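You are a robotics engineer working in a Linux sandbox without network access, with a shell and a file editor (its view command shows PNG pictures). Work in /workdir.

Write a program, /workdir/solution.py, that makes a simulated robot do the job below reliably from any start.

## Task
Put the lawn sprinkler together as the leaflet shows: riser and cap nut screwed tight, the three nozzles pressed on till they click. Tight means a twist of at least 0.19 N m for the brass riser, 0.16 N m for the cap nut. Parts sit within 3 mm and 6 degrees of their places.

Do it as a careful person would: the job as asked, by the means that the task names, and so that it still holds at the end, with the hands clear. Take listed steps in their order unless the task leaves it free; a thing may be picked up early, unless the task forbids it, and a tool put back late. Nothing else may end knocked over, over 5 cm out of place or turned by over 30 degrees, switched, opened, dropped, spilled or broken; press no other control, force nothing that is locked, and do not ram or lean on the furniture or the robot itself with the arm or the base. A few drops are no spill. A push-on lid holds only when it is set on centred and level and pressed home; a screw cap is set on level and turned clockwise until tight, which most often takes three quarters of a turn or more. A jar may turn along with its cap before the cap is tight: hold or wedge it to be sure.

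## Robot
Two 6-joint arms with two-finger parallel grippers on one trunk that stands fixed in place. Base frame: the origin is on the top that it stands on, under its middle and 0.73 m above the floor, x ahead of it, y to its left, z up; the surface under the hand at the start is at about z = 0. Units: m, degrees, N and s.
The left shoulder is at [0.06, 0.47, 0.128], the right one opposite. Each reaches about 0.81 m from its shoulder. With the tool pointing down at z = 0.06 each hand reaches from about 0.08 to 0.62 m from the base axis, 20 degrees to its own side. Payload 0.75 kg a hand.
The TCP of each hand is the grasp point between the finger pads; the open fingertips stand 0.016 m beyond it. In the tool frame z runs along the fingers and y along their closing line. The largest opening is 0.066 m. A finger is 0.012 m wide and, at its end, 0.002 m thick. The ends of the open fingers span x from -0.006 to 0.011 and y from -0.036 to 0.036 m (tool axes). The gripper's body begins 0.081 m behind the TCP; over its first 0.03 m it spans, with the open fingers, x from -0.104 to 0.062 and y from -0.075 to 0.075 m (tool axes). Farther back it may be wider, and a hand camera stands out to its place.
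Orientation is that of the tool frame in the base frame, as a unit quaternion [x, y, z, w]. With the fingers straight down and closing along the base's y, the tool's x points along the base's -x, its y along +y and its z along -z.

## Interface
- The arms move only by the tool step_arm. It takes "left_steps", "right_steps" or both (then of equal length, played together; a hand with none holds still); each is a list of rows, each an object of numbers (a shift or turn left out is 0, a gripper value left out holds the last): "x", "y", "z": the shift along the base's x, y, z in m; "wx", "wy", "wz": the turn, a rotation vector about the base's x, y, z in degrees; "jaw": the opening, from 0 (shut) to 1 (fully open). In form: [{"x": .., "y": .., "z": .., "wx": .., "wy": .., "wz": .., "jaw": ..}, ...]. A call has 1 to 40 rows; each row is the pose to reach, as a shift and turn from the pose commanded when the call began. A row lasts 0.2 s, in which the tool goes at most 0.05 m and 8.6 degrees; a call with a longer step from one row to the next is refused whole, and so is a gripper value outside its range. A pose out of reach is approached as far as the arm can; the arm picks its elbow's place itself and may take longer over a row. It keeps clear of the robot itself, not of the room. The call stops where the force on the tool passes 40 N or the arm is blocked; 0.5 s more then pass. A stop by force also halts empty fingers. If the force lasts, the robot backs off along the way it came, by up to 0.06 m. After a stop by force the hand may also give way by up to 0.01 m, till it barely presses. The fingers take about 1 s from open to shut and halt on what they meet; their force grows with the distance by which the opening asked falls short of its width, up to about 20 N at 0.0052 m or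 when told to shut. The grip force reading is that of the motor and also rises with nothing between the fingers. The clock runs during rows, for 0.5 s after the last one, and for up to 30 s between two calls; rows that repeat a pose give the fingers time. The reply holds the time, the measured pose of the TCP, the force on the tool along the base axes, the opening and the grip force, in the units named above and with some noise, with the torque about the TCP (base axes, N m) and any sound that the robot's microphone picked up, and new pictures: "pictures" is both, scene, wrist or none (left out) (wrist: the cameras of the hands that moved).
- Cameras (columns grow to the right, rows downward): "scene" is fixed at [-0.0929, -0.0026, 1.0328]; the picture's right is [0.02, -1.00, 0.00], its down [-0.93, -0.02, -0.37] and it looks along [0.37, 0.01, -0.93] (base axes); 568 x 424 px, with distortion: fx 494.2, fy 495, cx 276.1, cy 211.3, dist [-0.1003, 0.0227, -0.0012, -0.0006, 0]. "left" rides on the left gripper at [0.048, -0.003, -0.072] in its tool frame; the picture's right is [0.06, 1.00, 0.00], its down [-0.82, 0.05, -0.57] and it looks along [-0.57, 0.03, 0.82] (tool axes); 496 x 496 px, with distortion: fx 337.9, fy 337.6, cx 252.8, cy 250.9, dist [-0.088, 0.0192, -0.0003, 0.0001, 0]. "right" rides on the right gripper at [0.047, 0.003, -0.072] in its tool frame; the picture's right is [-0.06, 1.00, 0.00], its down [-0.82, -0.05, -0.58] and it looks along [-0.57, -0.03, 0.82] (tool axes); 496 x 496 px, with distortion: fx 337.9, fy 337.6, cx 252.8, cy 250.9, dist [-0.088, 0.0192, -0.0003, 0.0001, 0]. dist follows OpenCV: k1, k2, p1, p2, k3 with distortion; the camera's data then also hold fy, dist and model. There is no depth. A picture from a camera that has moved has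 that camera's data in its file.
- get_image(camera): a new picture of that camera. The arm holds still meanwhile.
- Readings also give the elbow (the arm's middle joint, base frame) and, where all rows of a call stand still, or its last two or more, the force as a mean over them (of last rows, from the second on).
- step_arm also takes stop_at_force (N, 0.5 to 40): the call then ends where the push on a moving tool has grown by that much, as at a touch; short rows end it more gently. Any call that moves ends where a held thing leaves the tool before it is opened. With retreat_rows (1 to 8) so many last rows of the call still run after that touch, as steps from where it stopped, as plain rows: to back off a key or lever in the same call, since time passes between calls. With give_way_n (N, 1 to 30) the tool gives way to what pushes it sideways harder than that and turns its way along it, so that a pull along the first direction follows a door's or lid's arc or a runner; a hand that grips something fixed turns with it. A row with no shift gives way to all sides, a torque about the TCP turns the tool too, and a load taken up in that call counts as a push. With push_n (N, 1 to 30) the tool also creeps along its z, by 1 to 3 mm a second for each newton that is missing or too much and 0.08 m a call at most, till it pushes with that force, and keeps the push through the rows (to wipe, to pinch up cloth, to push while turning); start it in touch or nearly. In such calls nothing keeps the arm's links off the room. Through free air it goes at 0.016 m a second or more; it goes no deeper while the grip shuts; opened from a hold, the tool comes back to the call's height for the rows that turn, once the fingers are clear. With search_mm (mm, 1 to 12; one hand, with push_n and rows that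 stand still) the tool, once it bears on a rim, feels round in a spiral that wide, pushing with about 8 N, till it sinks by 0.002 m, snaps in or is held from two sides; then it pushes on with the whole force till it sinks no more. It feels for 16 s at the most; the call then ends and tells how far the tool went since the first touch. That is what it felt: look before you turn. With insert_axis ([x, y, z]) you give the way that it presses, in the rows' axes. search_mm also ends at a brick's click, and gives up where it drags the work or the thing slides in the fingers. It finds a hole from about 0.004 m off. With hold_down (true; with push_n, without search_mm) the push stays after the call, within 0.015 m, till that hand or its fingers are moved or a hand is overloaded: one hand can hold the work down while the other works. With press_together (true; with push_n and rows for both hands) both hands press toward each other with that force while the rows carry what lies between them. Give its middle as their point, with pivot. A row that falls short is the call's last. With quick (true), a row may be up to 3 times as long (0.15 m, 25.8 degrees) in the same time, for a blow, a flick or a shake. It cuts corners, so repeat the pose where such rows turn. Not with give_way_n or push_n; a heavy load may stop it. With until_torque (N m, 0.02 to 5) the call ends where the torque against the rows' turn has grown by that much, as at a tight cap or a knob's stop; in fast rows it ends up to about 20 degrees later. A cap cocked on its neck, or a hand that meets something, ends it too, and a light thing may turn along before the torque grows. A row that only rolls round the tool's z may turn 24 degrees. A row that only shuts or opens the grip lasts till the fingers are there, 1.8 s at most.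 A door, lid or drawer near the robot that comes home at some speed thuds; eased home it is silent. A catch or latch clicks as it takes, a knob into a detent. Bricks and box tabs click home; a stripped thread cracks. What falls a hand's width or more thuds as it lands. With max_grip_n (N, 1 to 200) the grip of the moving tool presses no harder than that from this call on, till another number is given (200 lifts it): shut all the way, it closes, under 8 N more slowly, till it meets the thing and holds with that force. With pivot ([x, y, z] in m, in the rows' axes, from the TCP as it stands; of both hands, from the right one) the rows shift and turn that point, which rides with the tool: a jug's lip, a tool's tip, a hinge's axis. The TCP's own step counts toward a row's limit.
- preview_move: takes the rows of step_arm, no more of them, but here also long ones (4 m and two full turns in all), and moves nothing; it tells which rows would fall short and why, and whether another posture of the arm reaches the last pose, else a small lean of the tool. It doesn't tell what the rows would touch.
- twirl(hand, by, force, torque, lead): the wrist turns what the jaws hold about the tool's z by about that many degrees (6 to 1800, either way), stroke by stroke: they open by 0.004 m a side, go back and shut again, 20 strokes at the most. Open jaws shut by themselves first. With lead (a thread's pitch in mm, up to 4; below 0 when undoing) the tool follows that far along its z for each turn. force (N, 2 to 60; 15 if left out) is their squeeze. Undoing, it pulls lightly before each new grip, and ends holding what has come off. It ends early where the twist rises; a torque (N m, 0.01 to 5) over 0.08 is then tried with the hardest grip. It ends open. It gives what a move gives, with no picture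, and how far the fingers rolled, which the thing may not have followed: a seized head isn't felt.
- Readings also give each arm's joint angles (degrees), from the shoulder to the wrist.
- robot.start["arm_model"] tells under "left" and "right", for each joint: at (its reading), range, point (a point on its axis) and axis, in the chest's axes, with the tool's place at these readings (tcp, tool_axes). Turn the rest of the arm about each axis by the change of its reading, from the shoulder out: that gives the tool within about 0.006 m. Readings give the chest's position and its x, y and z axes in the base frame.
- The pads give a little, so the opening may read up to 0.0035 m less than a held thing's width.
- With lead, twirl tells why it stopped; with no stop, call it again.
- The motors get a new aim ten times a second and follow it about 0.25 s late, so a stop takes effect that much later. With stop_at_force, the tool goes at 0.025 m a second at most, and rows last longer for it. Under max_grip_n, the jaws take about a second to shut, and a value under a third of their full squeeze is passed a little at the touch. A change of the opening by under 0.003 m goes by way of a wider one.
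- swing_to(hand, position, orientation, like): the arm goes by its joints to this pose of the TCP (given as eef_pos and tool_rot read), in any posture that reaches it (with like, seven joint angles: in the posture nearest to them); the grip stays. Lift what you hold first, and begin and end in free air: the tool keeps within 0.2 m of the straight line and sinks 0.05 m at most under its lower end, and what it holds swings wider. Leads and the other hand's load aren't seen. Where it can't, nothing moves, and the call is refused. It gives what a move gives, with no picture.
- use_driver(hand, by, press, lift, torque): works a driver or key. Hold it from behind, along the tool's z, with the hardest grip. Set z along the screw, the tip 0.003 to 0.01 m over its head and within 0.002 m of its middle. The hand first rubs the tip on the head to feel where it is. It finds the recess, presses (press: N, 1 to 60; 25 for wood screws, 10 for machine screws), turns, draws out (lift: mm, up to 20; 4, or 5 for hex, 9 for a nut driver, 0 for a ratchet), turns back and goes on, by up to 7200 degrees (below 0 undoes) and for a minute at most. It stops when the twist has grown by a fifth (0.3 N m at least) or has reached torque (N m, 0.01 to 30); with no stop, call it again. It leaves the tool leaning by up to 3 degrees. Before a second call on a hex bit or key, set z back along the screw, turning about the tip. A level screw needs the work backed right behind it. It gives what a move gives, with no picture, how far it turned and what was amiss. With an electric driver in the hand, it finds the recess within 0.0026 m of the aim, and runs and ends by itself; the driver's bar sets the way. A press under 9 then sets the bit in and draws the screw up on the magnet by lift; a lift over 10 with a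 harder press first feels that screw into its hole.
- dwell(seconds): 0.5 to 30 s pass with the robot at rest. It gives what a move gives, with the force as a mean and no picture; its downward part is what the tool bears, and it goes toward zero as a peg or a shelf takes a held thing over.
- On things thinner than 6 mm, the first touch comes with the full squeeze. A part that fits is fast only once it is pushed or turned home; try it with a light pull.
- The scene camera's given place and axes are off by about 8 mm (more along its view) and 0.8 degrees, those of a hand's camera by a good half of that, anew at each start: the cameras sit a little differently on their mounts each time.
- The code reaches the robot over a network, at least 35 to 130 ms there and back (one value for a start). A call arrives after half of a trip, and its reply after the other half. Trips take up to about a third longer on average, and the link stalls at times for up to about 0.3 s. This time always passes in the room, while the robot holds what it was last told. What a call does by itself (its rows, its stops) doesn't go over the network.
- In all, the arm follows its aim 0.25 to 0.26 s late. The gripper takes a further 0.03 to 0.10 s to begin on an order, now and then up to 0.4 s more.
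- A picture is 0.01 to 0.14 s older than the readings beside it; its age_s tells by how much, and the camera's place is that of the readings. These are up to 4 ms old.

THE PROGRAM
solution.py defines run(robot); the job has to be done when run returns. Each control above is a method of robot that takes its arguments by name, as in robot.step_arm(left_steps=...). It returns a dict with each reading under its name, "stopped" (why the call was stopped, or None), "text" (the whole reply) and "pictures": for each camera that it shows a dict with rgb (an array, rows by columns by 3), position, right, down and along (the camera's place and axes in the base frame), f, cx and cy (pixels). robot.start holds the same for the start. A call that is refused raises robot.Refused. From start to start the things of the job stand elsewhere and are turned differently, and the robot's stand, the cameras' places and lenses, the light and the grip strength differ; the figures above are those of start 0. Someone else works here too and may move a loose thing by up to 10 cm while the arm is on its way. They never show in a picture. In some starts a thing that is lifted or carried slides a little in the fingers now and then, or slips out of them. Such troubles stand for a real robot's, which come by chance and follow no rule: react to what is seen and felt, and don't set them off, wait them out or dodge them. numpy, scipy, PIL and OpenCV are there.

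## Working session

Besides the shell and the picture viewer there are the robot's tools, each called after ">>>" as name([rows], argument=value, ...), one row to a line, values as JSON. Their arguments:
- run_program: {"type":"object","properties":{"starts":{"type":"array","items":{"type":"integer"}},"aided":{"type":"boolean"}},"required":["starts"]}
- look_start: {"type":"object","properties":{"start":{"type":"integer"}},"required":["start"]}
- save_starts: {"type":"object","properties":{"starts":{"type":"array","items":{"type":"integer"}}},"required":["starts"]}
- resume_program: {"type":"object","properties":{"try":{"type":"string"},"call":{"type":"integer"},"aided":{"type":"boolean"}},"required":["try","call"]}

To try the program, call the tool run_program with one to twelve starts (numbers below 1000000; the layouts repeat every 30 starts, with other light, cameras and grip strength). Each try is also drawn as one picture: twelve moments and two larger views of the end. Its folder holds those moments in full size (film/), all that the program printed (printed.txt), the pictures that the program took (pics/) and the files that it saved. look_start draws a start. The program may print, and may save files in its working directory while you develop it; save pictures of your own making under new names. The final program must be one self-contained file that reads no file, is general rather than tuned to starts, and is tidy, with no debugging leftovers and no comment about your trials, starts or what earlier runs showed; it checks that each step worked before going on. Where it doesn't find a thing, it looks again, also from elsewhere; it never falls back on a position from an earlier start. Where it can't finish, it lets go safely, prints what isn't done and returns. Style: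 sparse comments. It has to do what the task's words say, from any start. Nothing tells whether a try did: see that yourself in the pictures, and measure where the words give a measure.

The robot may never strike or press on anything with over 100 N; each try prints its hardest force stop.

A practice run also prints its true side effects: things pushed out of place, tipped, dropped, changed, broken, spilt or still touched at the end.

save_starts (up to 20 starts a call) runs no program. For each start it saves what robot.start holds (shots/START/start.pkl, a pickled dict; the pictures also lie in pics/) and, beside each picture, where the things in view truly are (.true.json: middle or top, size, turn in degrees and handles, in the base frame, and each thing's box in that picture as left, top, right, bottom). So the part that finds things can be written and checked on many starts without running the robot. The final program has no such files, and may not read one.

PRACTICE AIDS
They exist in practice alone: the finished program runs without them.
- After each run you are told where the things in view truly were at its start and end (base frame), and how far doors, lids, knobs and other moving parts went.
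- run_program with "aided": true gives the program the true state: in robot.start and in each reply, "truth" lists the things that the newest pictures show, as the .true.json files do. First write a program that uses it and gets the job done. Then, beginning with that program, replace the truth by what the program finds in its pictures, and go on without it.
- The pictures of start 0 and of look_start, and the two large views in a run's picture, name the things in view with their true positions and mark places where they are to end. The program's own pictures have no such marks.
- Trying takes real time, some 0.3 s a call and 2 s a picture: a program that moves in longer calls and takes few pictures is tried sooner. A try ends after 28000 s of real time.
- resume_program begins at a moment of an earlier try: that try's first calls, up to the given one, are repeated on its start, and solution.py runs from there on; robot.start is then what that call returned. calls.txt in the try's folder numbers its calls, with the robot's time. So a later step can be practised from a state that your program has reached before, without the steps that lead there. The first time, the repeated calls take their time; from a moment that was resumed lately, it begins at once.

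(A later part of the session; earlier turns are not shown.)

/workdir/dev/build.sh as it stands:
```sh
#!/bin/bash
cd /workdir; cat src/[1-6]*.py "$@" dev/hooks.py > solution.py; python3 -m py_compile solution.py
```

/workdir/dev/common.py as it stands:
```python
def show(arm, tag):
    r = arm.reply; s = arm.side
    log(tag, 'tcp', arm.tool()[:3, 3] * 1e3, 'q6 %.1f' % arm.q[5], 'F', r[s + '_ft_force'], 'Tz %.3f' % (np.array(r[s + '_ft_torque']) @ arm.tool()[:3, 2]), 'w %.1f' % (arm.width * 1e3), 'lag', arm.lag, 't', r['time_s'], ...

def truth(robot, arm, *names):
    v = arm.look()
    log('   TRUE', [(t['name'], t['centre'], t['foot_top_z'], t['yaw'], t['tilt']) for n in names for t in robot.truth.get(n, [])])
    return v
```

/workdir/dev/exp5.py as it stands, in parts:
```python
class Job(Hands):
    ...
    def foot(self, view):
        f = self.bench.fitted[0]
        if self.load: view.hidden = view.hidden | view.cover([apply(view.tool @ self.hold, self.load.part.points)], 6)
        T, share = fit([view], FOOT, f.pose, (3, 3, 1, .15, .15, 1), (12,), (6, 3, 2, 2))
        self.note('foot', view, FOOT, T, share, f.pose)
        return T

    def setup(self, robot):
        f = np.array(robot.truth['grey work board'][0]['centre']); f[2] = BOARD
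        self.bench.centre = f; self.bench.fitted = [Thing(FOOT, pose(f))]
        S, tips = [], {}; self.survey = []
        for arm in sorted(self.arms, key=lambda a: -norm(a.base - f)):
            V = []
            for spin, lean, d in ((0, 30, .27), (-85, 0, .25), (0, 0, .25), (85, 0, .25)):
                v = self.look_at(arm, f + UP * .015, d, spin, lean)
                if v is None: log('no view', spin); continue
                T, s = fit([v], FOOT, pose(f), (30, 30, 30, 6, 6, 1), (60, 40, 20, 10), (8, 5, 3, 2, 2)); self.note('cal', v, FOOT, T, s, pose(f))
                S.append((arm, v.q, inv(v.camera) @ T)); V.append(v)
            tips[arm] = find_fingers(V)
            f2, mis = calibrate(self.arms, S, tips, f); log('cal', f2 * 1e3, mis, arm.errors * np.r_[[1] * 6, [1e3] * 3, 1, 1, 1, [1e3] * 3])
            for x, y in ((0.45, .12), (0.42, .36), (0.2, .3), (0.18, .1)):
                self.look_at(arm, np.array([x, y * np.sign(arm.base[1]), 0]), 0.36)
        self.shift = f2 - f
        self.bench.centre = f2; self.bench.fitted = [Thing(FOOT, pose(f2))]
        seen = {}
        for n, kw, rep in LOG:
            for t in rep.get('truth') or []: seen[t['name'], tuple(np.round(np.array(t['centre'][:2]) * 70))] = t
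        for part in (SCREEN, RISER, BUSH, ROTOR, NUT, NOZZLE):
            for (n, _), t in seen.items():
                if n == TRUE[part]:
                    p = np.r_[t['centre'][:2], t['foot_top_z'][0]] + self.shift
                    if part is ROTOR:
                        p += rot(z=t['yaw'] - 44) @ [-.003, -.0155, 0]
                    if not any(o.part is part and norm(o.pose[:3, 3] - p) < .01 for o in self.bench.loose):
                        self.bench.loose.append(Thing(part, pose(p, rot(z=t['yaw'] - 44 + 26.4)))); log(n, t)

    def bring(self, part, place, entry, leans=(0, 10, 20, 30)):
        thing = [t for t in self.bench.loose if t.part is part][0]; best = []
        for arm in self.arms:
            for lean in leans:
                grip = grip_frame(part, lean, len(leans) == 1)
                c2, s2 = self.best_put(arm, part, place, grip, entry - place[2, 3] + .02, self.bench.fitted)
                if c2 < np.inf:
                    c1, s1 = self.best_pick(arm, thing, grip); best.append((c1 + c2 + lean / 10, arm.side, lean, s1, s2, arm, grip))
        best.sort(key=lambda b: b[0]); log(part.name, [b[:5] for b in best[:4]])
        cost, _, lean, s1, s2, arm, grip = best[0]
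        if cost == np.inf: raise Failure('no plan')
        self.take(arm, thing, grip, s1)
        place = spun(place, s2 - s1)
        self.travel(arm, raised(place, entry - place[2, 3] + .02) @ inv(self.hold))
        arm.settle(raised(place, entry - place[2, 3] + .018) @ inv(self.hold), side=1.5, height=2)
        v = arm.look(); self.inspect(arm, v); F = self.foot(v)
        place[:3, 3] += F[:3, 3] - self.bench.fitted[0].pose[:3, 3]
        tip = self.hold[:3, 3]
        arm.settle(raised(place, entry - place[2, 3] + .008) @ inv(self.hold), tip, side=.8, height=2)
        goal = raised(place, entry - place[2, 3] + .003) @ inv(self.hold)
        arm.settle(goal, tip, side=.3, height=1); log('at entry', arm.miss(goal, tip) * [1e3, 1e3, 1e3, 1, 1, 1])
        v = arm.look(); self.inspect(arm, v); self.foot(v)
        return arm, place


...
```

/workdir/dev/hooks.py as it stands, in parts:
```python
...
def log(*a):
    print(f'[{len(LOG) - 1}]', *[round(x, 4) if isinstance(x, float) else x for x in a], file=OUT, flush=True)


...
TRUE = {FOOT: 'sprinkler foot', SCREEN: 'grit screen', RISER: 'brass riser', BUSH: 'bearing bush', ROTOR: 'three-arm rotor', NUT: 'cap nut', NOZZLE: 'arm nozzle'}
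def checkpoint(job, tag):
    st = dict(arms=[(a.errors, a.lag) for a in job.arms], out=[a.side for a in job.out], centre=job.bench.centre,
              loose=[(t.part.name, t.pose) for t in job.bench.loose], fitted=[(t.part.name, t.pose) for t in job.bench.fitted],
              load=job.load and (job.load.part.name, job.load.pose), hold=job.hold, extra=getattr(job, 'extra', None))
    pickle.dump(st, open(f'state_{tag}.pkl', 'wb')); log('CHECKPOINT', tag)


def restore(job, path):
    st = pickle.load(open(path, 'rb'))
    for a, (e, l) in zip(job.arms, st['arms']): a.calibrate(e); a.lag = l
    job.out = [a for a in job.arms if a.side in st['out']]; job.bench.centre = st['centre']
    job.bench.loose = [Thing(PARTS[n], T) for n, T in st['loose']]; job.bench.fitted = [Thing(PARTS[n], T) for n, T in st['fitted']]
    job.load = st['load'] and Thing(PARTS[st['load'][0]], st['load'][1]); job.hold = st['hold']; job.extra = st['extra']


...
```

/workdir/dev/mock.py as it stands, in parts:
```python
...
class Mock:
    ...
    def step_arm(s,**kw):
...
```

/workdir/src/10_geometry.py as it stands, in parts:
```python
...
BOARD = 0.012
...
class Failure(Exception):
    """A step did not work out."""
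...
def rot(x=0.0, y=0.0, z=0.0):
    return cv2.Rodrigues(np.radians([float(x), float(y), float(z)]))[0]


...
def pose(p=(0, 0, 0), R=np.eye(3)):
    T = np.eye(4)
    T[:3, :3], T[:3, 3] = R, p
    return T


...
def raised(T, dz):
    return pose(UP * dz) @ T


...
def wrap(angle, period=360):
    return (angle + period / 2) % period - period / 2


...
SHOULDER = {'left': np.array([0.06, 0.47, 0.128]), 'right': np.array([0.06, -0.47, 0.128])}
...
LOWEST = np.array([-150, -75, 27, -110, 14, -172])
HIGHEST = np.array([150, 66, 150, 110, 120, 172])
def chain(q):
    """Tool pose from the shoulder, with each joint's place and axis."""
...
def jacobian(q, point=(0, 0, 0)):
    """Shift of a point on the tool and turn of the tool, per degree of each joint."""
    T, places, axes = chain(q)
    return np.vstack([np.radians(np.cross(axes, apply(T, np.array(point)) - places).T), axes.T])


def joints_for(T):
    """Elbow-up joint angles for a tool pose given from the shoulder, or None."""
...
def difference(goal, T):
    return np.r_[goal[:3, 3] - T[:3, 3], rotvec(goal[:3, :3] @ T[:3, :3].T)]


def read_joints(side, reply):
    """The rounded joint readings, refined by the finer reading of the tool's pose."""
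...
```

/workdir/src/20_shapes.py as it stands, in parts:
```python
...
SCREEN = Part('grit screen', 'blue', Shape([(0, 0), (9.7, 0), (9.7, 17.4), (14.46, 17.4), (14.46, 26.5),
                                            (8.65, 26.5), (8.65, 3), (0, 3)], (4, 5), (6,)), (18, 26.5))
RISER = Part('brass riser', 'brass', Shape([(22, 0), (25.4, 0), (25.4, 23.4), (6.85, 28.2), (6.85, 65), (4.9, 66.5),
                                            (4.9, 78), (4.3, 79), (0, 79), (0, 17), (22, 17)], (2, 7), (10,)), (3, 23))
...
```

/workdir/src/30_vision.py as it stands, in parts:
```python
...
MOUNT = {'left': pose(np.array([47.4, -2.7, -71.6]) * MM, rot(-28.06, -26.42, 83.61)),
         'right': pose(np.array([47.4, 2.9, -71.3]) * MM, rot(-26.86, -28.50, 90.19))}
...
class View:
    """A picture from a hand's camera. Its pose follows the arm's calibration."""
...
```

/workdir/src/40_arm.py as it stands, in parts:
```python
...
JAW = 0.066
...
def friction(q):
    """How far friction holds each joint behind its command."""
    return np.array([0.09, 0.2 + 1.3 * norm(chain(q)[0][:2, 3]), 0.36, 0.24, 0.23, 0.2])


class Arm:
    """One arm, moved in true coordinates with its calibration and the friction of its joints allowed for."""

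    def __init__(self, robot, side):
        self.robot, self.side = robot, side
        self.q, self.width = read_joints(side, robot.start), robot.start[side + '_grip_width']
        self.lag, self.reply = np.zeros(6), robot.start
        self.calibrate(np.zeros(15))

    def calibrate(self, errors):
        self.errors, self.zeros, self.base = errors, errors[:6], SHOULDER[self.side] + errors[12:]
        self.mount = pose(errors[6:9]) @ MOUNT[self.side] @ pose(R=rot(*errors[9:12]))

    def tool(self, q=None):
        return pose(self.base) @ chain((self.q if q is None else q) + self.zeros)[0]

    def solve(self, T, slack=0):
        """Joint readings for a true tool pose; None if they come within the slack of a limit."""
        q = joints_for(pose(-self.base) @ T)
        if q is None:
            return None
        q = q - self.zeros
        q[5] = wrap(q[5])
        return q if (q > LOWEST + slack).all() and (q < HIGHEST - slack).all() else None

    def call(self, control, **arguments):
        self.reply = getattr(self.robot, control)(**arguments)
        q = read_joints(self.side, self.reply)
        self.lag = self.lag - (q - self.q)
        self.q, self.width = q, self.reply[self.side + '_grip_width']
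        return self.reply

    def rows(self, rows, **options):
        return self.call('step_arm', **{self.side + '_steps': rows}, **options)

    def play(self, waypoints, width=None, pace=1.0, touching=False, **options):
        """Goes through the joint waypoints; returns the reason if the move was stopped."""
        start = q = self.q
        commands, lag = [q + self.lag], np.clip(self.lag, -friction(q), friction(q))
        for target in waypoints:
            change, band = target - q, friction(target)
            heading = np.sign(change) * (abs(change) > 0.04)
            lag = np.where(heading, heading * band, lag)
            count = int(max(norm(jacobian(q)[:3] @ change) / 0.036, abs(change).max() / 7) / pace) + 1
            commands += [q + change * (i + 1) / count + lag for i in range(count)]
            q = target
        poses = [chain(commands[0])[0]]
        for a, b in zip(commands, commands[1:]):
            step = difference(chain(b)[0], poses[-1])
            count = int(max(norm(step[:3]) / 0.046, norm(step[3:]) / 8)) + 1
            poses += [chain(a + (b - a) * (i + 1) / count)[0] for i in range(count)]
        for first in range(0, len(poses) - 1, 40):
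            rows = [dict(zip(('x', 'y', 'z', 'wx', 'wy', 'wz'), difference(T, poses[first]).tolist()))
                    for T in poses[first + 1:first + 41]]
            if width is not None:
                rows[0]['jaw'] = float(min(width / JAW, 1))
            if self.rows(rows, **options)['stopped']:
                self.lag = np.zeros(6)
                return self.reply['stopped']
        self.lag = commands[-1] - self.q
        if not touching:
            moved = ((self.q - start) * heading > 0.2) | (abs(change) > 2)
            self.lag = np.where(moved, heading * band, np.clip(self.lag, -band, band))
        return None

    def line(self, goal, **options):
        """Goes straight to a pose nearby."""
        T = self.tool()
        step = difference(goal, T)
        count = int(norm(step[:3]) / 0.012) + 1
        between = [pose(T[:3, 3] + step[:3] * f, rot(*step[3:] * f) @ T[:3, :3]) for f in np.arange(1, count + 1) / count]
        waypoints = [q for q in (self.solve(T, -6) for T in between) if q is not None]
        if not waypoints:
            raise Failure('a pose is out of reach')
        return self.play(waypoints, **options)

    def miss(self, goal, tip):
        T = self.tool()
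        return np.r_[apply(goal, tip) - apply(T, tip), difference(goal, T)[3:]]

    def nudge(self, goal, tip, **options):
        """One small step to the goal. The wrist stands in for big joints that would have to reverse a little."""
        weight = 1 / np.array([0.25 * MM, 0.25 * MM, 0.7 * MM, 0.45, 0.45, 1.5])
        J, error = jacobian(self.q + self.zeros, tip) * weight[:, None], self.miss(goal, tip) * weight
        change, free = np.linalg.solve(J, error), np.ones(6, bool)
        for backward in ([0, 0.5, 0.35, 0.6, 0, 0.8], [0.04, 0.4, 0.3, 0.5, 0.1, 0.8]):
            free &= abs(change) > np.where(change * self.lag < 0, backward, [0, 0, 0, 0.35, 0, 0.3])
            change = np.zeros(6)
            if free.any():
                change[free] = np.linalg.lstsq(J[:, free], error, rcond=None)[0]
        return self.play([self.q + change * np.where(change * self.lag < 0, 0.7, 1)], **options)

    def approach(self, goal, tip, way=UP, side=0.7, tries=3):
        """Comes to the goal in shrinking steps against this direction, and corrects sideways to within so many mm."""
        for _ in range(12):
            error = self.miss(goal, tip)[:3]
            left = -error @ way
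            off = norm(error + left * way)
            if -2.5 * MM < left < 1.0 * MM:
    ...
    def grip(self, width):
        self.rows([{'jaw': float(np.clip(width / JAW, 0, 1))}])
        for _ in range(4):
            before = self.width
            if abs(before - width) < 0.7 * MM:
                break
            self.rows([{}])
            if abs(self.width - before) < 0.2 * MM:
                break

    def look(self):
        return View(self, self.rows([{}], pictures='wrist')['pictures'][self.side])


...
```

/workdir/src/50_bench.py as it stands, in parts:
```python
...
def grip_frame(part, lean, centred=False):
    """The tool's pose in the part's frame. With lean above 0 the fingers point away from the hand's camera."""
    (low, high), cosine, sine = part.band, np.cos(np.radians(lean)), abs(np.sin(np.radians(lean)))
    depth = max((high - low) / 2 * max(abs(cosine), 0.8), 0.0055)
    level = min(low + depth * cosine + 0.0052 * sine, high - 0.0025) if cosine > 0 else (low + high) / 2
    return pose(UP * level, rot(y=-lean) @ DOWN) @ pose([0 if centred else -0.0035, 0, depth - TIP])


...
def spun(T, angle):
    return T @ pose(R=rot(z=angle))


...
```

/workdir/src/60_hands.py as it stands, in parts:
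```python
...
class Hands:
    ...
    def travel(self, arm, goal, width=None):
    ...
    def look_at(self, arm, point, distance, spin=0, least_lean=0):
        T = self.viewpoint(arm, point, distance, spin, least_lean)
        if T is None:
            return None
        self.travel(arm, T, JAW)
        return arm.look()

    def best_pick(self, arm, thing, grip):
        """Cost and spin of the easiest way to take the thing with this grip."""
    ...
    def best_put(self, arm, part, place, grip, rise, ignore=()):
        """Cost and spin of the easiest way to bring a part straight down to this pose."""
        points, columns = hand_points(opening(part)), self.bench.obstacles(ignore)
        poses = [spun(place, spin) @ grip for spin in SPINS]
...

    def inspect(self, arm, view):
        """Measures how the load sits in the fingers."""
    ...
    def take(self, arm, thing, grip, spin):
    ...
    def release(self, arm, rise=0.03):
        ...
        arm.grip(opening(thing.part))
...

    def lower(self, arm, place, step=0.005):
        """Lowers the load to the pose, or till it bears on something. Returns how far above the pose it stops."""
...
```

```bash
cd /workdir; python3 - <<'E'
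s=open('src/40_arm.py').read()
a=s.index("class Arm:"); b=s.index("    def line(self, goal")
s=s[:a]+'''class Arm:
    """One arm, moved in true coordinates with its calibration and the friction of its joints allowed for.

    command: the pose last commanded. sag: by how much each joint's command leads it, apart from friction.
    """

    def __init__(self, robot, side):
        self.robot, self.side = robot, side
        self.read(robot.start)
        self.command, self.sag = chain(self.q)[0], np.zeros(6)
        self.calibrate(np.zeros(15))

    def calibrate(self, errors):
        self.errors, self.zeros, self.base = errors, errors[:6], SHOULDER[self.side] + errors[12:]
        self.mount = pose(errors[6:9]) @ MOUNT[self.side] @ pose(R=rot(*errors[9:12]))

    def read(self, reply):
        self.reply, self.q, self.width = reply, read_joints(self.side, reply), reply[self.side + '_grip_width']
        return reply

    @property
    def aim(self):
        aim = joints_for(self.command)
        return self.q if aim is None else self.q + wrap(aim - self.q)

    @property
    def lag(self):
        return self.aim - self.sag - self.q

    def tool(self, q=None):
        return pose(self.base) @ chain((self.q if q is None else q) + self.zeros)[0]

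    def solve(self, T, slack=0):
        """Joint readings for a true tool pose; None if they come within the slack of a limit."""
        q = joints_for(pose(-self.base) @ T)
        if q is None:
            return None
        q = q - self.zeros
        q[5] = wrap(q[5])
        return q if (q > LOWEST + slack).all() and (q < HIGHEST - slack).all() else None

    def synchronise(self):
        """Makes the commanded pose known, by commanding the present one outright. Only in free air."""
        at = {name: self.reply[f'{self.side}_{name}'] for name in ('eef_pos', 'tool_rot', 'joint angles')}
        self.command = chain(self.q)[0]
        self.read(self.robot.swing_to(hand=self.side, position=at['eef_pos'], orientation=at['tool_rot'],
                                      like=at['joint angles']))

    def send(self, poses, width=None, **options):
        """Commands these poses in turn; returns the reason if the move was stopped."""
        for first in range(0, len(poses), 40):
            batch = poses[first:first + 40]
            rows = [dict(zip(('x', 'y', 'z', 'wx', 'wy', 'wz'), difference(T, self.command).tolist())) for T in batch]
            if width is not None:
                rows[0]['jaw'] = float(np.clip(width / JAW, 0, 1))
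            stopped = self.read(self.robot.step_arm(**{self.side + '_steps': rows}, **options))['stopped']
            self.command = chain(self.q)[0] if stopped else batch[-1]
            if stopped:
                return stopped
        return None

    def rest(self, rows=1, **options):
        return self.send([self.command] * rows, **options)

    def steer(self, aims, **options):
        """Commands these joint angles in turn."""
        poses = [self.command]
        for a, b in zip([self.aim, *aims], aims):
            step = difference(chain(b)[0], poses[-1])
            count = int(max(norm(step[:3]) / 0.046, norm(step[3:]) / (8 if abs(b - a)[:5].max() > 1e-6 else 23))) + 1
            poses += [chain(a + (b - a) * (i + 1) / count)[0] for i in range(count)]
        return self.send(poses[1:], **options)

    def play(self, waypoints, width=None, pace=1.0, touching=False, **options):
        """Goes through the joint waypoints; returns the reason if the move was stopped."""
        start = q = self.q
        aims, lag = [], np.clip(self.lag, -friction(q), friction(q))
        for target in waypoints:
            change, band = target - q, friction(target)
            heading = np.sign(change) * (abs(change) > 0.04)
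            lag = np.where(heading, heading * band, lag)
            count = int(max(norm(jacobian(q)[:3] @ change) / 0.036, abs(change).max() / 7) / pace) + 1
            aims += [q + change * (i + 1) / count + lag + self.sag for i in range(count)]
            q = target
        stopped = self.steer(aims, width=width, **options)
        if not stopped and not touching:
            moved = ((self.q - start) * heading > 0.2) | (abs(change) > 2)
            self.sag = self.sag + self.lag - np.where(moved, heading * band, np.clip(self.lag, -band, band))
        return stopped

'''+s[b:]
s=s.replace('''        self.rows([{'jaw': float(np.clip(width / JAW, 0, 1))}])
''','''        self.rest(width=width)
''').replace('''            self.rows([{}])
''','''            self.rest()
''').replace('''        return View(self, self.rows([{}], pictures='wrist')['pictures'][self.side])''','''        self.rest(pictures='wrist')
        return View(self, self.reply['pictures'][self.side])''')
open('src/40_arm.py','w').write(s)
s=open('dev/hooks.py').read()
s=s.replace("(a.errors, a.lag) for a","(a.errors, a.sag, a.command) for a").replace("for a, (e, l) in zip(job.arms, st['arms']): a.calibrate(e); a.lag = l","for a, (e, l, c) in zip(job.arms, st['arms']): a.calibrate(e); a.sag = l; a.command = c")
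open('dev/hooks.py','w').write(s)
s=open('dev/exp5.py').read()
a=s.index("    def bring(")
s=s[:a].replace("        S, tips = [], {}; self.survey = []\n","        S, tips = [], {}; self.survey = []\n        for arm in self.arms: arm.synchronise(); show(arm, 'sync')\n")
s=s.replace("""            for x, y in ((0.45, .12), (0.42, .36), (0.2, .3), (0.18, .1)):
                self.look_at(arm, np.array([x, y * np.sign(arm.base[1]), 0]), 0.36)
""","""            for x, y in ((0.45, .12), (0.42, .36), (0.2, .3), (0.18, .1)):
                self.look_at(arm, np.array([x, y * np.sign(arm.base[1]), 0]), 0.36); show(arm, 'view')
""")
s+='''    def bring(self, part, place, entry, leans=(0, 10, 20, 30), thing=None):
        thing = thing or [t for t in self.bench.loose if t.part is part][0]; best = []
        for arm in self.arms:
            for lean in leans:
                grip = grip_frame(part, lean, len(leans) == 1)
                c2, s2 = self.best_put(arm, part, place, grip, entry - place[2, 3] + .02, self.bench.fitted)
                if c2 < np.inf:
                    c1, s1 = self.best_pick(arm, thing, grip); best.append((c1 + c2 + lean / 10, arm.side, lean, s1, s2, arm, grip))
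        best.sort(key=lambda b: b[0]); log(part.name, [b[:5] for b in best[:4]])
        cost, _, lean, s1, s2, arm, grip = best[0]
        if cost == np.inf: raise Failure('no plan')
        self.take(arm, thing, grip, s1)
        place = spun(place, s2 - s1); rise = entry - place[2, 3]
        self.travel(arm, raised(place, rise + .04) @ inv(self.hold))
        arm.approach(raised(place, rise + .018) @ inv(self.hold), self.hold[:3, 3], side=2.5, tries=1)
        v = arm.look(); self.inspect(arm, v); F = self.foot(v)
        shift = (F[:3, 3] - self.bench.fitted[0].pose[:3, 3]) * [1, 1, 0]
        for t in self.bench.fitted: t.pose = pose(shift) @ t.pose
        place = pose(shift) @ place
        goal = raised(place, rise + .003) @ inv(self.hold)
        arm.approach(goal, self.hold[:3, 3], side=.5); log('at entry', arm.miss(goal, self.hold[:3, 3]) * [1e3, 1e3, 1e3, 1, 1, 1])
        v = arm.look(); self.inspect(arm, v); F = self.foot(v)
        log('   seen offset', ((v.tool @ self.hold)[:3, 3] - F[:3, 3]) * 1e3, 'TRUE', [(t['name'], t['centre'], t['foot_top_z'], t['tilt']) for n in (TRUE[part], 'sprinkler foot') for t in self.robot.truth[n]])
        return arm, place

'''
open('dev/aided.py','w').write(s)
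s=open('dev/common.py').read().replace("'lag', arm.lag,","'lag', arm.lag, 'sag', arm.sag,")
open('dev/common.py','w').write(s)
s=open('dev/mock.py').read()
open('dev/mock.py','w').write(s)
E
cat > dev/exp8.py <<'E'
def run(robot):
    job = Job(robot); job.robot = robot; job.setup(robot); checkpoint(job, 'setup')
    arm, place = job.bring(SCREEN, raised(job.bench.fitted[0].pose, .0435 - .0174), BOARD + .0435)
    log('left', job.lower(arm, place))
    job.bench.fitted.append(job.release(arm)); truth(robot, arm, 'grit screen', 'sprinkler foot')
    checkpoint(job, 'screen')
    arm, place = job.bring(RISER, raised(job.bench.fitted[0].pose, .033), BOARD + .0435, (0,))
    job.extra = (arm.side, place); checkpoint(job, 'riser_over')
    log('left', job.lower(arm, place, .004)); v = truth(robot, arm, 'brass riser', 'sprinkler foot'); job.inspect(arm, v); job.foot(v)
    checkpoint(job, 'riser_on')

LIMIT = 700
E
dev/build.sh dev/common.py dev/aided.py dev/exp8.py; timeout 200 python3 dev/mock.py 7; tail -20 /tmp/mock/out.txt | cut -c1-200
```

```text
calls 87 real 1 cpu 2
MOCK 7 84 calls 102.60000000000012 s
[76]    step left 0.6 side [ 0.01 -0.  ] turn [-0. -0.  0.]
[77] held brass riser share 0.90 pos [364.99 -70.01  74.12] tilt 0.0 moved [0. 0. 0. 0. 0. 0.]
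[77] foot foot share 0.90 pos [365. -70.  12.] tilt 0.0 moved [0. 0. 0. 0. 0. 0.]
[78]    step left 5.8 side [ 0.12 -0.  ] turn [-0. -0.  0.]
[79]    step left 1.4 side [ 0.02 -0.  ] turn [-0. -0.  0.]
[80]    step left 0.0 side [ 0. -0.] turn [-0. -0.  0.]
[80] at entry [ 0.  0. -0.  0. -0.  0.]
[81] held brass riser share 0.90 pos [365.  -70.   58.5] tilt 0.0 moved [0. 0. 0. 0. 0. 0.]
[81] foot foot share 0.90 pos [365. -70.  12.] tilt 0.0 moved [0. 0. 0. 0. 0. 0.]
[81]    seen offset [-0.  -0.  46.5] TRUE [('brass riser', [0.35, -0.336, 0.052], [0.012, 0.091], 0), ('brass riser', [0.35, -0.336, 0.052], [0.012, 0.091], 0), ('brass riser', [0.35, -0.336, 0.052], 
[81] CHECKPOINT riser_over
[82]   lower [ 0.01  0.02 -9.5   0.   -0.    0.  ] [-0.8, 0.8, -0.3] [ 0.09  0.85  0.36 -0.24 -0.23 -0.2 ]
[83]   lower [ 0.01  0.02 -5.5   0.   -0.   -0.  ] [-0.8, 0.8, -0.3] [ 0.09  0.85  0.36 -0.24 -0.23 -0.2 ]
[84]   lower [ 0.01  0.02 -1.5   0.   -0.   -0.  ] [-0.8, 0.8, -0.3] [ 0.09  0.85  0.36 -0.24 -0.23 -0.2 ]
[85]   lower [ 0.  0.  0.  0. -0. -0.] [-0.8, 0.8, -0.3] [ 0.09  0.85  0.36 -0.24 -0.23 -0.2 ]
[85] left -0.0
[86]    TRUE [('brass riser', [0.35, -0.336, 0.052], [0.012, 0.091], -170.0, 0), ('brass riser', [0.35, -0.336, 0.052], [0.012, 0.091], -170.0, 0), ('brass riser', [0.35, -0.336, 0.052], [0.012, 0.091
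[86] held brass riser share 0.90 pos [365. -70.  45.] tilt 0.0 moved [0. 0. 0. 0. 0. 0.]
[86] foot foot share 0.90 pos [365. -70.  12.] tilt 0.0 moved [0. 0. 0. 0. 0. 0.]
[86] CHECKPOINT riser_on
```

>>> run_program(starts=[7,18], aided=true)

```text
start 7: the program ran to its end; ended at 126 s after 98 calls; force stops 0; side effects: sprinkler riser is still touched; picture: runs/014_start7/film.png
truly, at the start (base frame, m): grit screen middle [0.209, -0.272, 0.014], turned 144.0 degrees; bearing bush middle [0.246, -0.08, 0.018], turned -175.0 degrees; three-arm rotor middle [0.342, 0.236, 0.024], turned 4.0 degrees; brass riser middle [0.35, -0.336, 0.052], turned -170.0 degrees; cap nut middle [0.283, -0.185, 0.023], turned 23.0 degrees; arm nozzle middle [0.42, -0.292, 0.024], turned -79.0 degrees; arm nozzle middle [0.24, -0.121, 0.024], turned -57.0 degrees; arm nozzle middle [0.353, -0.443, 0.012], turned -39.0 degrees; sprinkler foot middle [0.384, -0.07, 0.034], turned -90.0 degrees; grey work board middle [0.365, -0.07, 0.006], turned -90.0 degrees; leaflet middle [0.629, -0.053, 0.133], turned -90.0 degrees; washing basket middle [0.325, -0.63, 0.043], turned -90.0 degrees; blue t-shirt middle [0.333, -0.653, 0.048], its own corners (two of the hem, then the upper outer ends) [[0.427, -0.644, 0.008], [0.323, -0.672, 0.006], [0.414, -0.524, 0.016], [0.402, -0.712, 0.005]], the middle of its top edge [0.223, -0.62, 0.009], 12% lying open; grease tin middle [0.67, -0.49, 0.031], turned -90.0 degrees
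truly, at the end (base frame, m): grit screen middle [0.364, -0.071, 0.052], turned 169.0 degrees; bearing bush middle [0.246, -0.08, 0.018], turned -175.0 degrees; three-arm rotor middle [0.342, 0.236, 0.024], turned 4.0 degrees; brass riser middle [0.365, -0.07, 0.088], turned -134.0 degrees; cap nut middle [0.283, -0.185, 0.023], turned 24.0 degrees; arm nozzle middle [0.42, -0.292, 0.024], turned -79.0 degrees; arm nozzle middle [0.24, -0.121, 0.024], turned -56.0 degrees; arm nozzle middle [0.353, -0.443, 0.012], turned -39.0 degrees; sprinkler foot middle [0.384, -0.07, 0.034], turned -90.0 degrees; grey work board middle [0.365, -0.07, 0.006], turned -90.0 degrees; leaflet middle [0.629, -0.053, 0.133], turned -90.0 degrees
calls 99 real 82 cpu 3

start 18: the program ran to its end; ended at 120 s after 91 calls; force stops 0; side effects: sprinkler riser is still touched; picture: runs/014_start18/film.png
truly, at the start (base frame, m): grit screen middle [0.207, -0.226, 0.014], turned 87.0 degrees; bearing bush middle [0.57, -0.359, 0.006], turned -59.0 degrees; three-arm rotor middle [0.362, 0.224, 0.024], turned -151.0 degrees; brass riser middle [0.459, -0.371, 0.052], turned 177.0 degrees; cap nut middle [0.457, -0.22, 0.023], turned -179.0 degrees; arm nozzle middle [0.243, -0.374, 0.024], turned -43.0 degrees; arm nozzle middle [0.485, -0.294, 0.024], turned 8.0 degrees; arm nozzle middle [0.199, -0.115, 0.012], turned -36.0 degrees; sprinkler foot middle [0.384, -0.07, 0.034], turned -90.0 degrees; grey work board middle [0.365, -0.07, 0.006], turned -90.0 degrees; leaflet middle [0.622, -0.086, 0.133], turned -92.0 degrees
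truly, at the end (base frame, m): grit screen middle [0.365, -0.07, 0.052], turned 79.0 degrees; bearing bush middle [0.57, -0.359, 0.006], turned -59.0 degrees; three-arm rotor middle [0.362, 0.224, 0.024], turned -151.0 degrees; brass riser middle [0.371, -0.064, 0.092], turned 121.0 degrees; cap nut middle [0.457, -0.22, 0.023], turned -179.0 degrees; arm nozzle middle [0.243, -0.374, 0.024], turned -43.0 degrees; arm nozzle middle [0.485, -0.294, 0.024], turned 8.0 degrees; arm nozzle middle [0.199, -0.115, 0.012], turned -36.0 degrees; sprinkler foot middle [0.384, -0.07, 0.034], turned -90.0 degrees; grey work board middle [0.365, -0.07, 0.006], turned -90.0 degrees; leaflet middle [0.622, -0.086, 0.133], turned -92.0 degrees
calls 92 real 77 cpu 3
```

```bash
cd /workdir; cut -c1-250 runs/014_start7/out.txt | grep -v "size"; echo; cut -c1-250 runs/014_start18/out.txt | grep -v "size" | tail -52
```

```text
[1] sync tcp [346.27  65.84 223.51] q6 -54.3 F [-0.1, -0.1, 3.2] Tz -0.031 w 66.0 lag [-0.06 -0.34  0.05 -0.02 -0.13 -0.03] sag [0. 0. 0. 0. 0. 0.] t 0.8 
[2] sync tcp [ 369.62 -321.12  281.51] q6 25.7 F [0.1, 0.7, 3.5] Tz 0.010 w 66.0 lag [ 0.02 -0.18 -0.07  0.06  0.   -0.04] sag [0. 0. 0. 0. 0. 0.] t 1.6 
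[5] cal foot share 0.87 pos [362.84 -80.34   7.77] tilt 4.3 moved [ -2.16 -10.34  -4.23   0.59  -4.21  -0.  ]
[7] cal foot share 0.93 pos [373.44 -70.58   2.16] tilt 3.9 moved [ 8.44 -0.58 -9.84  0.39 -3.86  0.  ]
[9] cal foot share 0.92 pos [368.97 -77.45   5.3 ] tilt 3.9 moved [ 3.97 -7.45 -6.7   0.66 -3.8   0.  ]
[11] cal foot share 0.93 pos [374.43 -83.36   9.36] tilt 3.8 moved [  9.43 -13.36  -2.64   0.68  -3.71  -0.  ]
[11] cal [351.67 -77.82  12.  ] 1.1551 [-0.   -0.16 -0.2  -3.09  1.65 -1.69 -2.28  5.23 -4.7   0.09 -0.22 -0.2  -0.    0.    1.27]
[13] view tcp [392.49 165.93 263.49] q6 1.2 F [9.9, -9.5, 4.0] Tz 0.001 w 66.0 lag [ 0.08 -0.73  0.3   0.24  0.21  0.14] sag [ 0.05 -0.96 -0.5  -0.02  0.14  0.31] t 24.3 
[15] view tcp [347.32 379.71 266.53] q6 1.5 F [9.0, -2.7, 5.0] Tz -0.029 w 66.0 lag [ 0.09 -0.58  0.25  0.24 -0.2  -0.13] sag [ 0.16 -0.59 -0.19 -0.23 -0.12  0.31] t 27.3 
[17] view tcp [149.55 355.68 264.05] q6 1.0 F [3.4, -2.1, 2.9] Tz 0.043 w 66.0 lag [ 0.02 -0.36  0.34 -0.23  0.03 -0.16] sag [-0.26 -0.2  -0.25  0.3   0.16  0.  ] t 30.0 
[19] view tcp [154.84 169.44 258.5 ] q6 1.3 F [-2.3, 7.0, -3.9] Tz -0.056 w 66.0 lag [-0.07  0.49 -0.24  0.16 -0.17  0.21] sag [ 0.02 -0.64 -0.71 -0.11  0.12 -0.06] t 32.6 
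[22] cal foot share 0.91 pos [371.09 -73.29  12.43] tilt 1.7 moved [ 6.09 -3.29  0.43  0.82  1.53  0.  ]
[24] cal foot share 0.96 pos [361.92 -80.05  12.02] tilt 1.3 moved [ -3.08 -10.05   0.02  -0.1    1.28  -0.  ]
[26] cal foot share 0.95 pos [367.73 -71.4   12.47] tilt 1.6 moved [ 2.73 -1.4   0.47  0.33  1.56 -0.  ]
[28] cal foot share 0.92 pos [360.83 -63.79  14.04] tilt 1.7 moved [-4.17  6.21  2.04  0.36  1.61  0.  ]
[28] cal [366.07 -69.94  12.  ] 1.5008 [ 0.61  0.08 -0.04 -1.3  -0.78 -0.88  4.68  5.25 -0.08  0.15 -0.02 -0.04 -0.12 -0.05 -0.34]
[30] view tcp [ 404.8  -170.87  273.62] q6 -0.5 F [15.1, 12.2, 9.4] Tz 0.011 w 66.0 lag [-0.06 -0.6  -0.47  0.22  0.31  0.21] sag [-0.07 -1.17  0.36 -0.15 -0.46  0.07] t 56.7 
[32] view tcp [ 356.15 -388.98  267.65] q6 -0.7 F [8.4, 3.2, 4.7] Tz 0.027 w 66.0 lag [-0.06 -0.6   0.19 -0.23 -0.2  -0.16] sag [-0.25 -0.51 -0.27  0.35 -0.03  0.07] t 59.7 
[34] view tcp [ 161.62 -358.16  269.3 ] q6 -2.3 F [5.9, 2.8, 3.7] Tz 0.038 w 66.0 lag [ 0.1  -0.25  0.13  0.23  0.22 -0.2 ] sag [ 0.01  0.05 -0.21 -0.05 -0.02  0.2 ] t 62.5 
[36] view tcp [ 167.42 -164.93  262.24] q6 0.2 F [-3.6, -7.4, -5.1] Tz 0.010 w 66.0 lag [ 0.12  0.41 -0.17 -0.21 -0.22  0.16] sag [-0.34 -0.62 -0.61  0.42 -0.03 -0.51] t 65.0 
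[36] CHECKPOINT setup
[36] grit screen [(np.float64(0.004961721132826174), 'right', 0, -75, 60), (np.float64(1.007427095149689), 'right', 10, -75, 45), (np.float64(2.849146553286703), 'right', 20, -120, 45), (np.float64(4.770749358790627), 'right', 30, -180, 45)]
[38] loose grit screen share 0.91 pos [ 210.89 -272.75   -0.26] tilt 0.0 moved [ 0.82 -0.81 -0.26  0.01  0.02  0.  ]
[39]    step left 16.9 side [0.39 0.59] turn [0.17 0.08 0.01]
[40]    step left 6.1 side [-0.08 -0.39] turn [ 0.22  0.13 -0.14]
[41]    step left 2.1 side [ 0.32 -0.36] turn [ 0.22  0.09 -0.14]
[42]    step left -0.8 side [0.75 0.11] turn [ 0.24 -0.34  0.02]
[42] at grasp [ 0.38  0.66  0.79  0.41 -0.02  0.02]
[44] gripped 0.0279 19.8
[46] held grit screen share 0.62 pos [ 211.09 -271.22   31.35] tilt 0.6 moved [-0.15 -0.45 -0.13 -0.31  0.52  0.  ]
[48]    step left 8.8 side [-0.7   1.38] turn [-0.04 -0.29  0.15]
[49]    step left 2.5 side [0.24 0.93] turn [-0.06 -0.34 -0.12]
[50]    step left 0.6 side [-0.11  0.89] turn [ 0.   -0.23 -0.15]
[51] held grit screen share 0.77 pos [366.61 -70.46  74.54] tilt 0.6 moved [-0.09 -0.09  0.81  0.6  -0.71  0.01]
[51] foot foot share 0.89 pos [366.15 -70.33  12.4 ] tilt 0.1 moved [ 0.08 -0.4   0.4   0.07 -0.    0.  ]
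[52]    step left 2.7 side [ 1.35 -0.18] turn [ 0.18 -0.03 -0.34]
[53]    step left -1.5 side [ 1.09 -0.45] turn [ 0.13 -0.31 -0.39]
[54]    step left -2.9 side [ 1.03 -0.75] turn [ 0.15 -0.46 -0.54]
[55]    step left -3.0 side [ 0.17 -0.82] turn [ 0.14 -0.25 -0.32]
[56]    step left -3.1 side [ 0.13 -0.75] turn [ 0.14 -0.25 -0.31]
[57]    step left -3.7 side [-0.04  0.52] turn [ 0.15 -0.29 -0.17]
[58]    step left 2.1 side [-2.57  0.49] turn [ 0.19  0.   -0.07]
[59]    step left -0.0 side [-0.97  0.72] turn [ 0.24 -0.31 -0.08]
[60]    step left -3.5 side [0.85 0.46] turn [ 0.28 -0.21 -0.06]
[61]    step left 0.1 side [1.68 0.01] turn [ 0.3  -0.52 -0.03]
[62]    step left 1.4 side [-0.66 -0.13] turn [0.24 0.04 0.05]
[63]    step left -0.5 side [-1.27 -0.68] turn [0.28 0.52 0.04]
[63] at entry [-0.24 -1.42  0.49 -0.24  0.54  0.04]
[64] held grit screen share 0.72 pos [366.46 -68.85  57.99] tilt 1.1 moved [ 0.02  0.03 -0.09  0.42 -0.35  0.  ]
[64] foot foot share 0.92 pos [365.93 -70.26  12.42] tilt 0.1 moved [-0.22  0.07  0.42  0.13 -0.02  0.  ]
[64]    seen offset [ 0.53  1.41 45.57] TRUE [('grit screen', [0.365, -0.069, 0.072], [0.058, 0.085], 0), ('sprinkler foot', [0.384, -0.07, 0.034], [0.012, 0.056], 0)]
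[65]   lower [  0.5   -0.6  -16.62   0.08   0.32  -0.03] [-9.5, -12.1, -1.8] [-0.15  0.74 -0.12 -0.09 -0.09 -0.14]
[66]   lower [  0.04  -1.14 -12.21   0.06   0.34   0.03] [0.6, 0.8, 3.9] [-0.17  0.82  0.41 -0.09 -0.23 -0.2 ]
[67]   lower [ 0.41 -0.66 -7.52  0.02  0.36  0.02] [0.6, 2.0, 5.0] [-0.17  0.98  0.2  -0.09  0.   -0.2 ]
[68]   lower [ 0.44  0.6  -2.82  0.56  0.02  0.05] [0.3, -0.1, 3.0] [-0.11  0.64  0.78 -0.04 -0.72 -0.17]
[69]   lower [ 0.57  0.51 -1.2   0.63 -0.06  0.04] [-5.9, -7.5, 1.8] [-0.1   0.46  0.89 -0.06 -1.04 -0.17]
[70]   lower [ 0.57  0.43 -1.2   0.62 -0.06  0.04] [-7.6, -9.0, 1.0] [-0.11  0.46  0.6  -0.06 -0.72 -0.17]
[70] left 0.0012
[73]    TRUE [('grit screen', [0.365, -0.071, 0.052], [0.038, 0.065], 169.0, 0), ('sprinkler foot', [0.384, -0.07, 0.034], [0.012, 0.056], -90.0, 0)]
[73] CHECKPOINT screen
[73] brass riser [(np.float64(0.0053896261146886), 'right', 0, -150, 60)]
[75] loose brass riser share 0.63 pos [ 351.87 -336.     13.56] tilt 0.3 moved [ 0.8  -0.06  1.56  0.22 -0.27  0.99]
[76]    step left 16.9 side [-0.42 -0.06] turn [-0.14 -0.1   0.06]
[77]    step left 6.6 side [ 0.6  -0.01] turn [-0.15 -0.04  0.12]
[78]    step left 1.7 side [-0.    0.21] turn [-0.15 -0.06  0.08]
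[79]    step left -0.6 side [-0.59  0.24] turn [-0.15 -0.11  0.08]
[79] at grasp [-0.64 -0.02  0.56 -0.09 -0.16  0.08]
[81] gripped 0.0492 19.8
[83] held brass riser share 0.60 pos [ 350.41 -338.06   44.12] tilt 0.5 moved [-0.39  0.06  0.94 -0.12  0.85 -0.  ]
[85]    step left 9.7 side [-0.77 -0.12] turn [-0.28 -0.16  0.06]
[86]    step left 2.8 side [0.68 0.4 ] turn [-0.27 -0.25  0.15]
[87]    step left -0.2 side [-0.22  0.34] turn [-0.27 -0.24  0.15]
[88] held brass riser share 0.68 pos [366.46 -70.54  73.02] tilt 0.4 moved [-0.   -0.08  0.03 -0.1   0.02  0.  ]
[88] foot foot share 0.98 pos [366.1  -70.13  12.49] tilt 0.0 moved [-0.05  0.2   0.49 -0.    0.    0.  ]
[89]    step left 5.3 side [0.11 0.82] turn [-0.23  0.18  0.19]
[90]    step left 1.5 side [0.   0.68] turn [-0.23  0.24  0.18]
[91]    step left 0.1 side [-0.22  0.55] turn [-0.27  0.22  0.19]
[92]    step left -0.1 side [-0.32  0.62] turn [-0.27  0.26  0.19]
[93]    step left -0.2 side [-0.31  0.62] turn [-0.27  0.25  0.19]
[94]    step left -0.4 side [-0.42  0.56] turn [-0.27  0.28  0.19]
[94] at entry [-0.7   0.02  0.36 -0.39 -0.04  0.19]
[95] held brass riser share 0.69 pos [366.6  -70.57  57.65] tilt 1.5 moved [-0.13 -0.17 -0.03 -1.29  1.09  0.01]
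[95] foot foot share 0.98 pos [366.21 -70.36  12.49] tilt 0.0 moved [ 0.1  -0.23  0.49 -0.   -0.    0.  ]
[95]    seen offset [ 0.39 -0.21 45.16] TRUE [('brass riser', [0.366, -0.069, 0.095], [0.055, 0.135], 1), ('sprinkler foot', [0.384, -0.07, 0.034], [0.012, 0.056], 0)]
[95] CHECKPOINT riser_over
[96]   lower [ 0.49  0.84 -6.12  0.43 -0.66  0.07] [15.8, 17.4, -3.4] [ 0.07 -1.11  0.8   0.28  0.01 -0.11]
[97]   lower [ 0.44  0.86 -6.05  0.04 -0.33  0.16] [10.4, 11.7, 2.3] [ 0.08 -0.61  0.73  0.27 -0.58 -0.21]
[97] left 0.006
[98]    TRUE [('brass riser', [0.365, -0.07, 0.088], [0.049, 0.128], -134.0, 0), ('sprinkler foot', [0.384, -0.07, 0.034], [0.012, 0.056], -90.0, 0)]
[98] held brass riser share 0.69 pos [365.7  -70.84  51.14] tilt 0.6 moved [ 0.05  0.02 -0.01 -0.36  0.16 -0.  ]
[98] foot foot share 0.98 pos [365.97 -70.13  12.74] tilt 0.0 moved [-0.14  0.01  0.74  0.01  0.    0.  ]
[98] CHECKPOINT riser_on

[51] held grit screen share 0.69 pos [363.97 -73.84  72.81] tilt 3.2 moved [-0.86 -0.85 -0.18 -2.1   2.01 -0.03]
[51] foot foot share 0.94 pos [364.61 -73.9   12.58] tilt 0.0 moved [-0.76 -0.12  0.58  0.01 -0.03  0.  ]
[52]    step left -3.4 side [ 2.09 -0.35] turn [-0.14 -1.08 -0.14]
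[53]    step left -1.3 side [-0.04 -0.06] turn [-0.1  -0.05 -0.2 ]
[53] at entry [ 0.03 -0.07  1.29 -0.02 -0.11 -0.2 ]
[54] held grit screen share 0.71 pos [364.91 -73.52  57.32] tilt 1.9 moved [ 0.34  0.39  0.07  1.44 -1.34  0.02]
[54] foot foot share 0.92 pos [364.51 -74.19  12.72] tilt 0.2 moved [-0.1  -0.29  0.72  0.07 -0.13 -0.  ]
[54]    seen offset [ 0.4   0.67 44.6 ] TRUE [('grit screen', [0.365, -0.07, 0.07], [0.056, 0.084], 2), ('sprinkler foot', [0.384, -0.07, 0.034], [0.012, 0.056], 0)]
[55]   lower [  0.48   0.54 -15.52  -0.2    0.32  -0.2 ] [-8.2, -10.9, -1.6] [-0.1   0.83 -0.36 -0.08  0.03  0.02]
[56]   lower [ -0.41  -0.62 -10.63  -0.09   0.22  -0.21] [-5.6, -6.8, 1.8] [-0.09  0.88 -0.36 -0.1  -0.    0.03]
[57]   lower [-0.49 -0.49 -5.61  0.11 -0.   -0.14] [-1.2, -0.7, 3.7] [-0.05  0.63  0.6  -0.15 -0.48  0.02]
[58]   lower [-0.21 -0.17 -1.87  0.08  0.07 -0.18] [0.7, 1.5, 4.3] [-0.07  0.61  0.63 -0.12 -0.51  0.02]
[59]   lower [ 0.16  0.36 -1.17  0.16  0.05 -0.2 ] [-1.6, -2.8, 2.7] [-0.09  0.67  0.48 -0.08 -0.51  0.01]
[60]   lower [ 0.07  0.19 -0.91  0.06  0.08 -0.29] [5.6, 6.6, 10.5] [-0.08  0.95  0.39 -0.12 -0.35  0.13]
[61]   lower [ 0.09  0.21 -1.06  0.05  0.09 -0.29] [5.1, 6.0, 9.8] [-0.08  0.98  0.36 -0.12 -0.34  0.13]
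[61] left 0.0011
[64]    TRUE [('grit screen', [0.365, -0.07, 0.052], [0.038, 0.065], 79.0, 0), ('sprinkler foot', [0.384, -0.07, 0.034], [0.012, 0.056], -90.0, 0)]
[64] CHECKPOINT screen
[64] brass riser [(np.float64(0.5295259182429455), 'right', 0, -60, 45)]
[66] loose brass riser share 0.62 pos [ 457.03 -375.11   12.75] tilt 0.7 moved [-2.34 -0.34  0.75  0.69  0.05 -0.13]
[67]    step left 16.1 side [-1.26 -0.82] turn [-0.21 -0.2   0.07]
[68]    step left 5.5 side [ 0.31 -0.68] turn [-0.3  -0.03  0.07]
[69]    step left 2.3 side [ 0.1  -0.28] turn [-0.28  0.47  0.2 ]
[70]    step left -1.8 side [1.37 0.24] turn [-0.27 -0.14  0.3 ]
[71]    step left -2.6 side [-0.06  0.26] turn [-0.26  0.21  0.29]
[72]    step left -0.5 side [-0.55  0.21] turn [-0.24 -0.08  0.22]
[72] at grasp [-0.58  0.09  0.55 -0.22 -0.13  0.22]
[74] gripped 0.049 33.1
[76] held brass riser share 0.54 pos [ 456.81 -376.93   41.42] tilt 0.4 moved [-0.08 -0.14 -0.11 -0.53  0.08  0.  ]
[78]    step left 11.0 side [-0.65  1.74] turn [ 0.13 -0.13  0.07]
[79]    step left 4.4 side [-0.26  1.09] turn [0.21 0.02 0.2 ]
[80]    step left 0.5 side [0.23 0.15] turn [0.21 0.03 0.17]
[81] held brass riser share 0.58 pos [364.08 -74.47  73.86] tilt 0.4 moved [-0.27 -0.32  0.29 -0.25  0.22 -0.  ]
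[81] foot foot share 0.98 pos [364.81 -73.93  12.71] tilt 0.0 moved [ 0.2  -0.03  0.71 -0.01 -0.    0.  ]
[82]    step left 6.1 side [ 0.26 -0.95] turn [ 0.16 -0.29  0.13]
[83]    step left -2.2 side [ 1.14 -0.46] turn [ 0.14  0.06 -0.05]
[84]    step left -1.0 side [ 1.09 -0.11] turn [ 0.12 -0.03  0.04]
[85]    step left -0.2 side [-0.61 -0.13] turn [ 0.14 -0.02 -0.01]
[86]    step left -0.2 side [-0.72 -0.12] turn [ 0.14 -0.   -0.  ]
[86] at entry [-0.35 -0.64  0.19  0.09  0.11 -0.  ]
[87] held brass riser share 0.60 pos [365.08 -73.41  58.38] tilt 0.2 moved [-0.09 -0.11  0.16 -0.1   0.12 -0.  ]
[87] foot foot share 0.99 pos [364.6  -73.83  12.46] tilt 0.0 moved [-0.2   0.09  0.46 -0.01 -0.01  0.  ]
[87]    seen offset [ 0.48  0.42 45.92] TRUE [('brass riser', [0.366, -0.069, 0.096], [0.056, 0.135], 0), ('sprinkler foot', [0.384, -0.07, 0.034], [0.012, 0.056], 0)]
[87] CHECKPOINT riser_over
[88]   lower [ -1.48  -1.31 -11.75  -0.23   0.27  -0.16] [6.5, 8.6, 6.5] [-0.03  0.86  0.54 -0.03 -0.02  0.26]
[89]   lower [ -1.85  -1.69 -10.5   -0.48   0.47  -0.38] [7.5, 8.4, 7.4] [ 0.01  1.01  0.62 -0.04  0.02  0.43]
[90]   lower [ -1.83  -1.71 -10.42  -0.47   0.47  -0.23] [8.9, 10.6, 8.5] [ 0.13  1.08  0.73 -0.02  0.29  0.49]
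[90] left 0.0104
[91]    TRUE [('brass riser', [0.371, -0.064, 0.092], [0.048, 0.136], 121.0, 10), ('sprinkler foot', [0.384, -0.07, 0.034], [0.012, 0.056], -90.0, 0)]
[91] held brass riser share 0.36 pos [366.8  -72.11  55.06] tilt 0.8 moved [ 0.22  0.25 -0.28  0.28  0.71  0.02]
[91] foot foot share 0.98 pos [364.41 -73.89  12.74] tilt 0.0 moved [-0.4   0.04  0.74 -0.    0.    0.  ]
[91] CHECKPOINT riser_on
```

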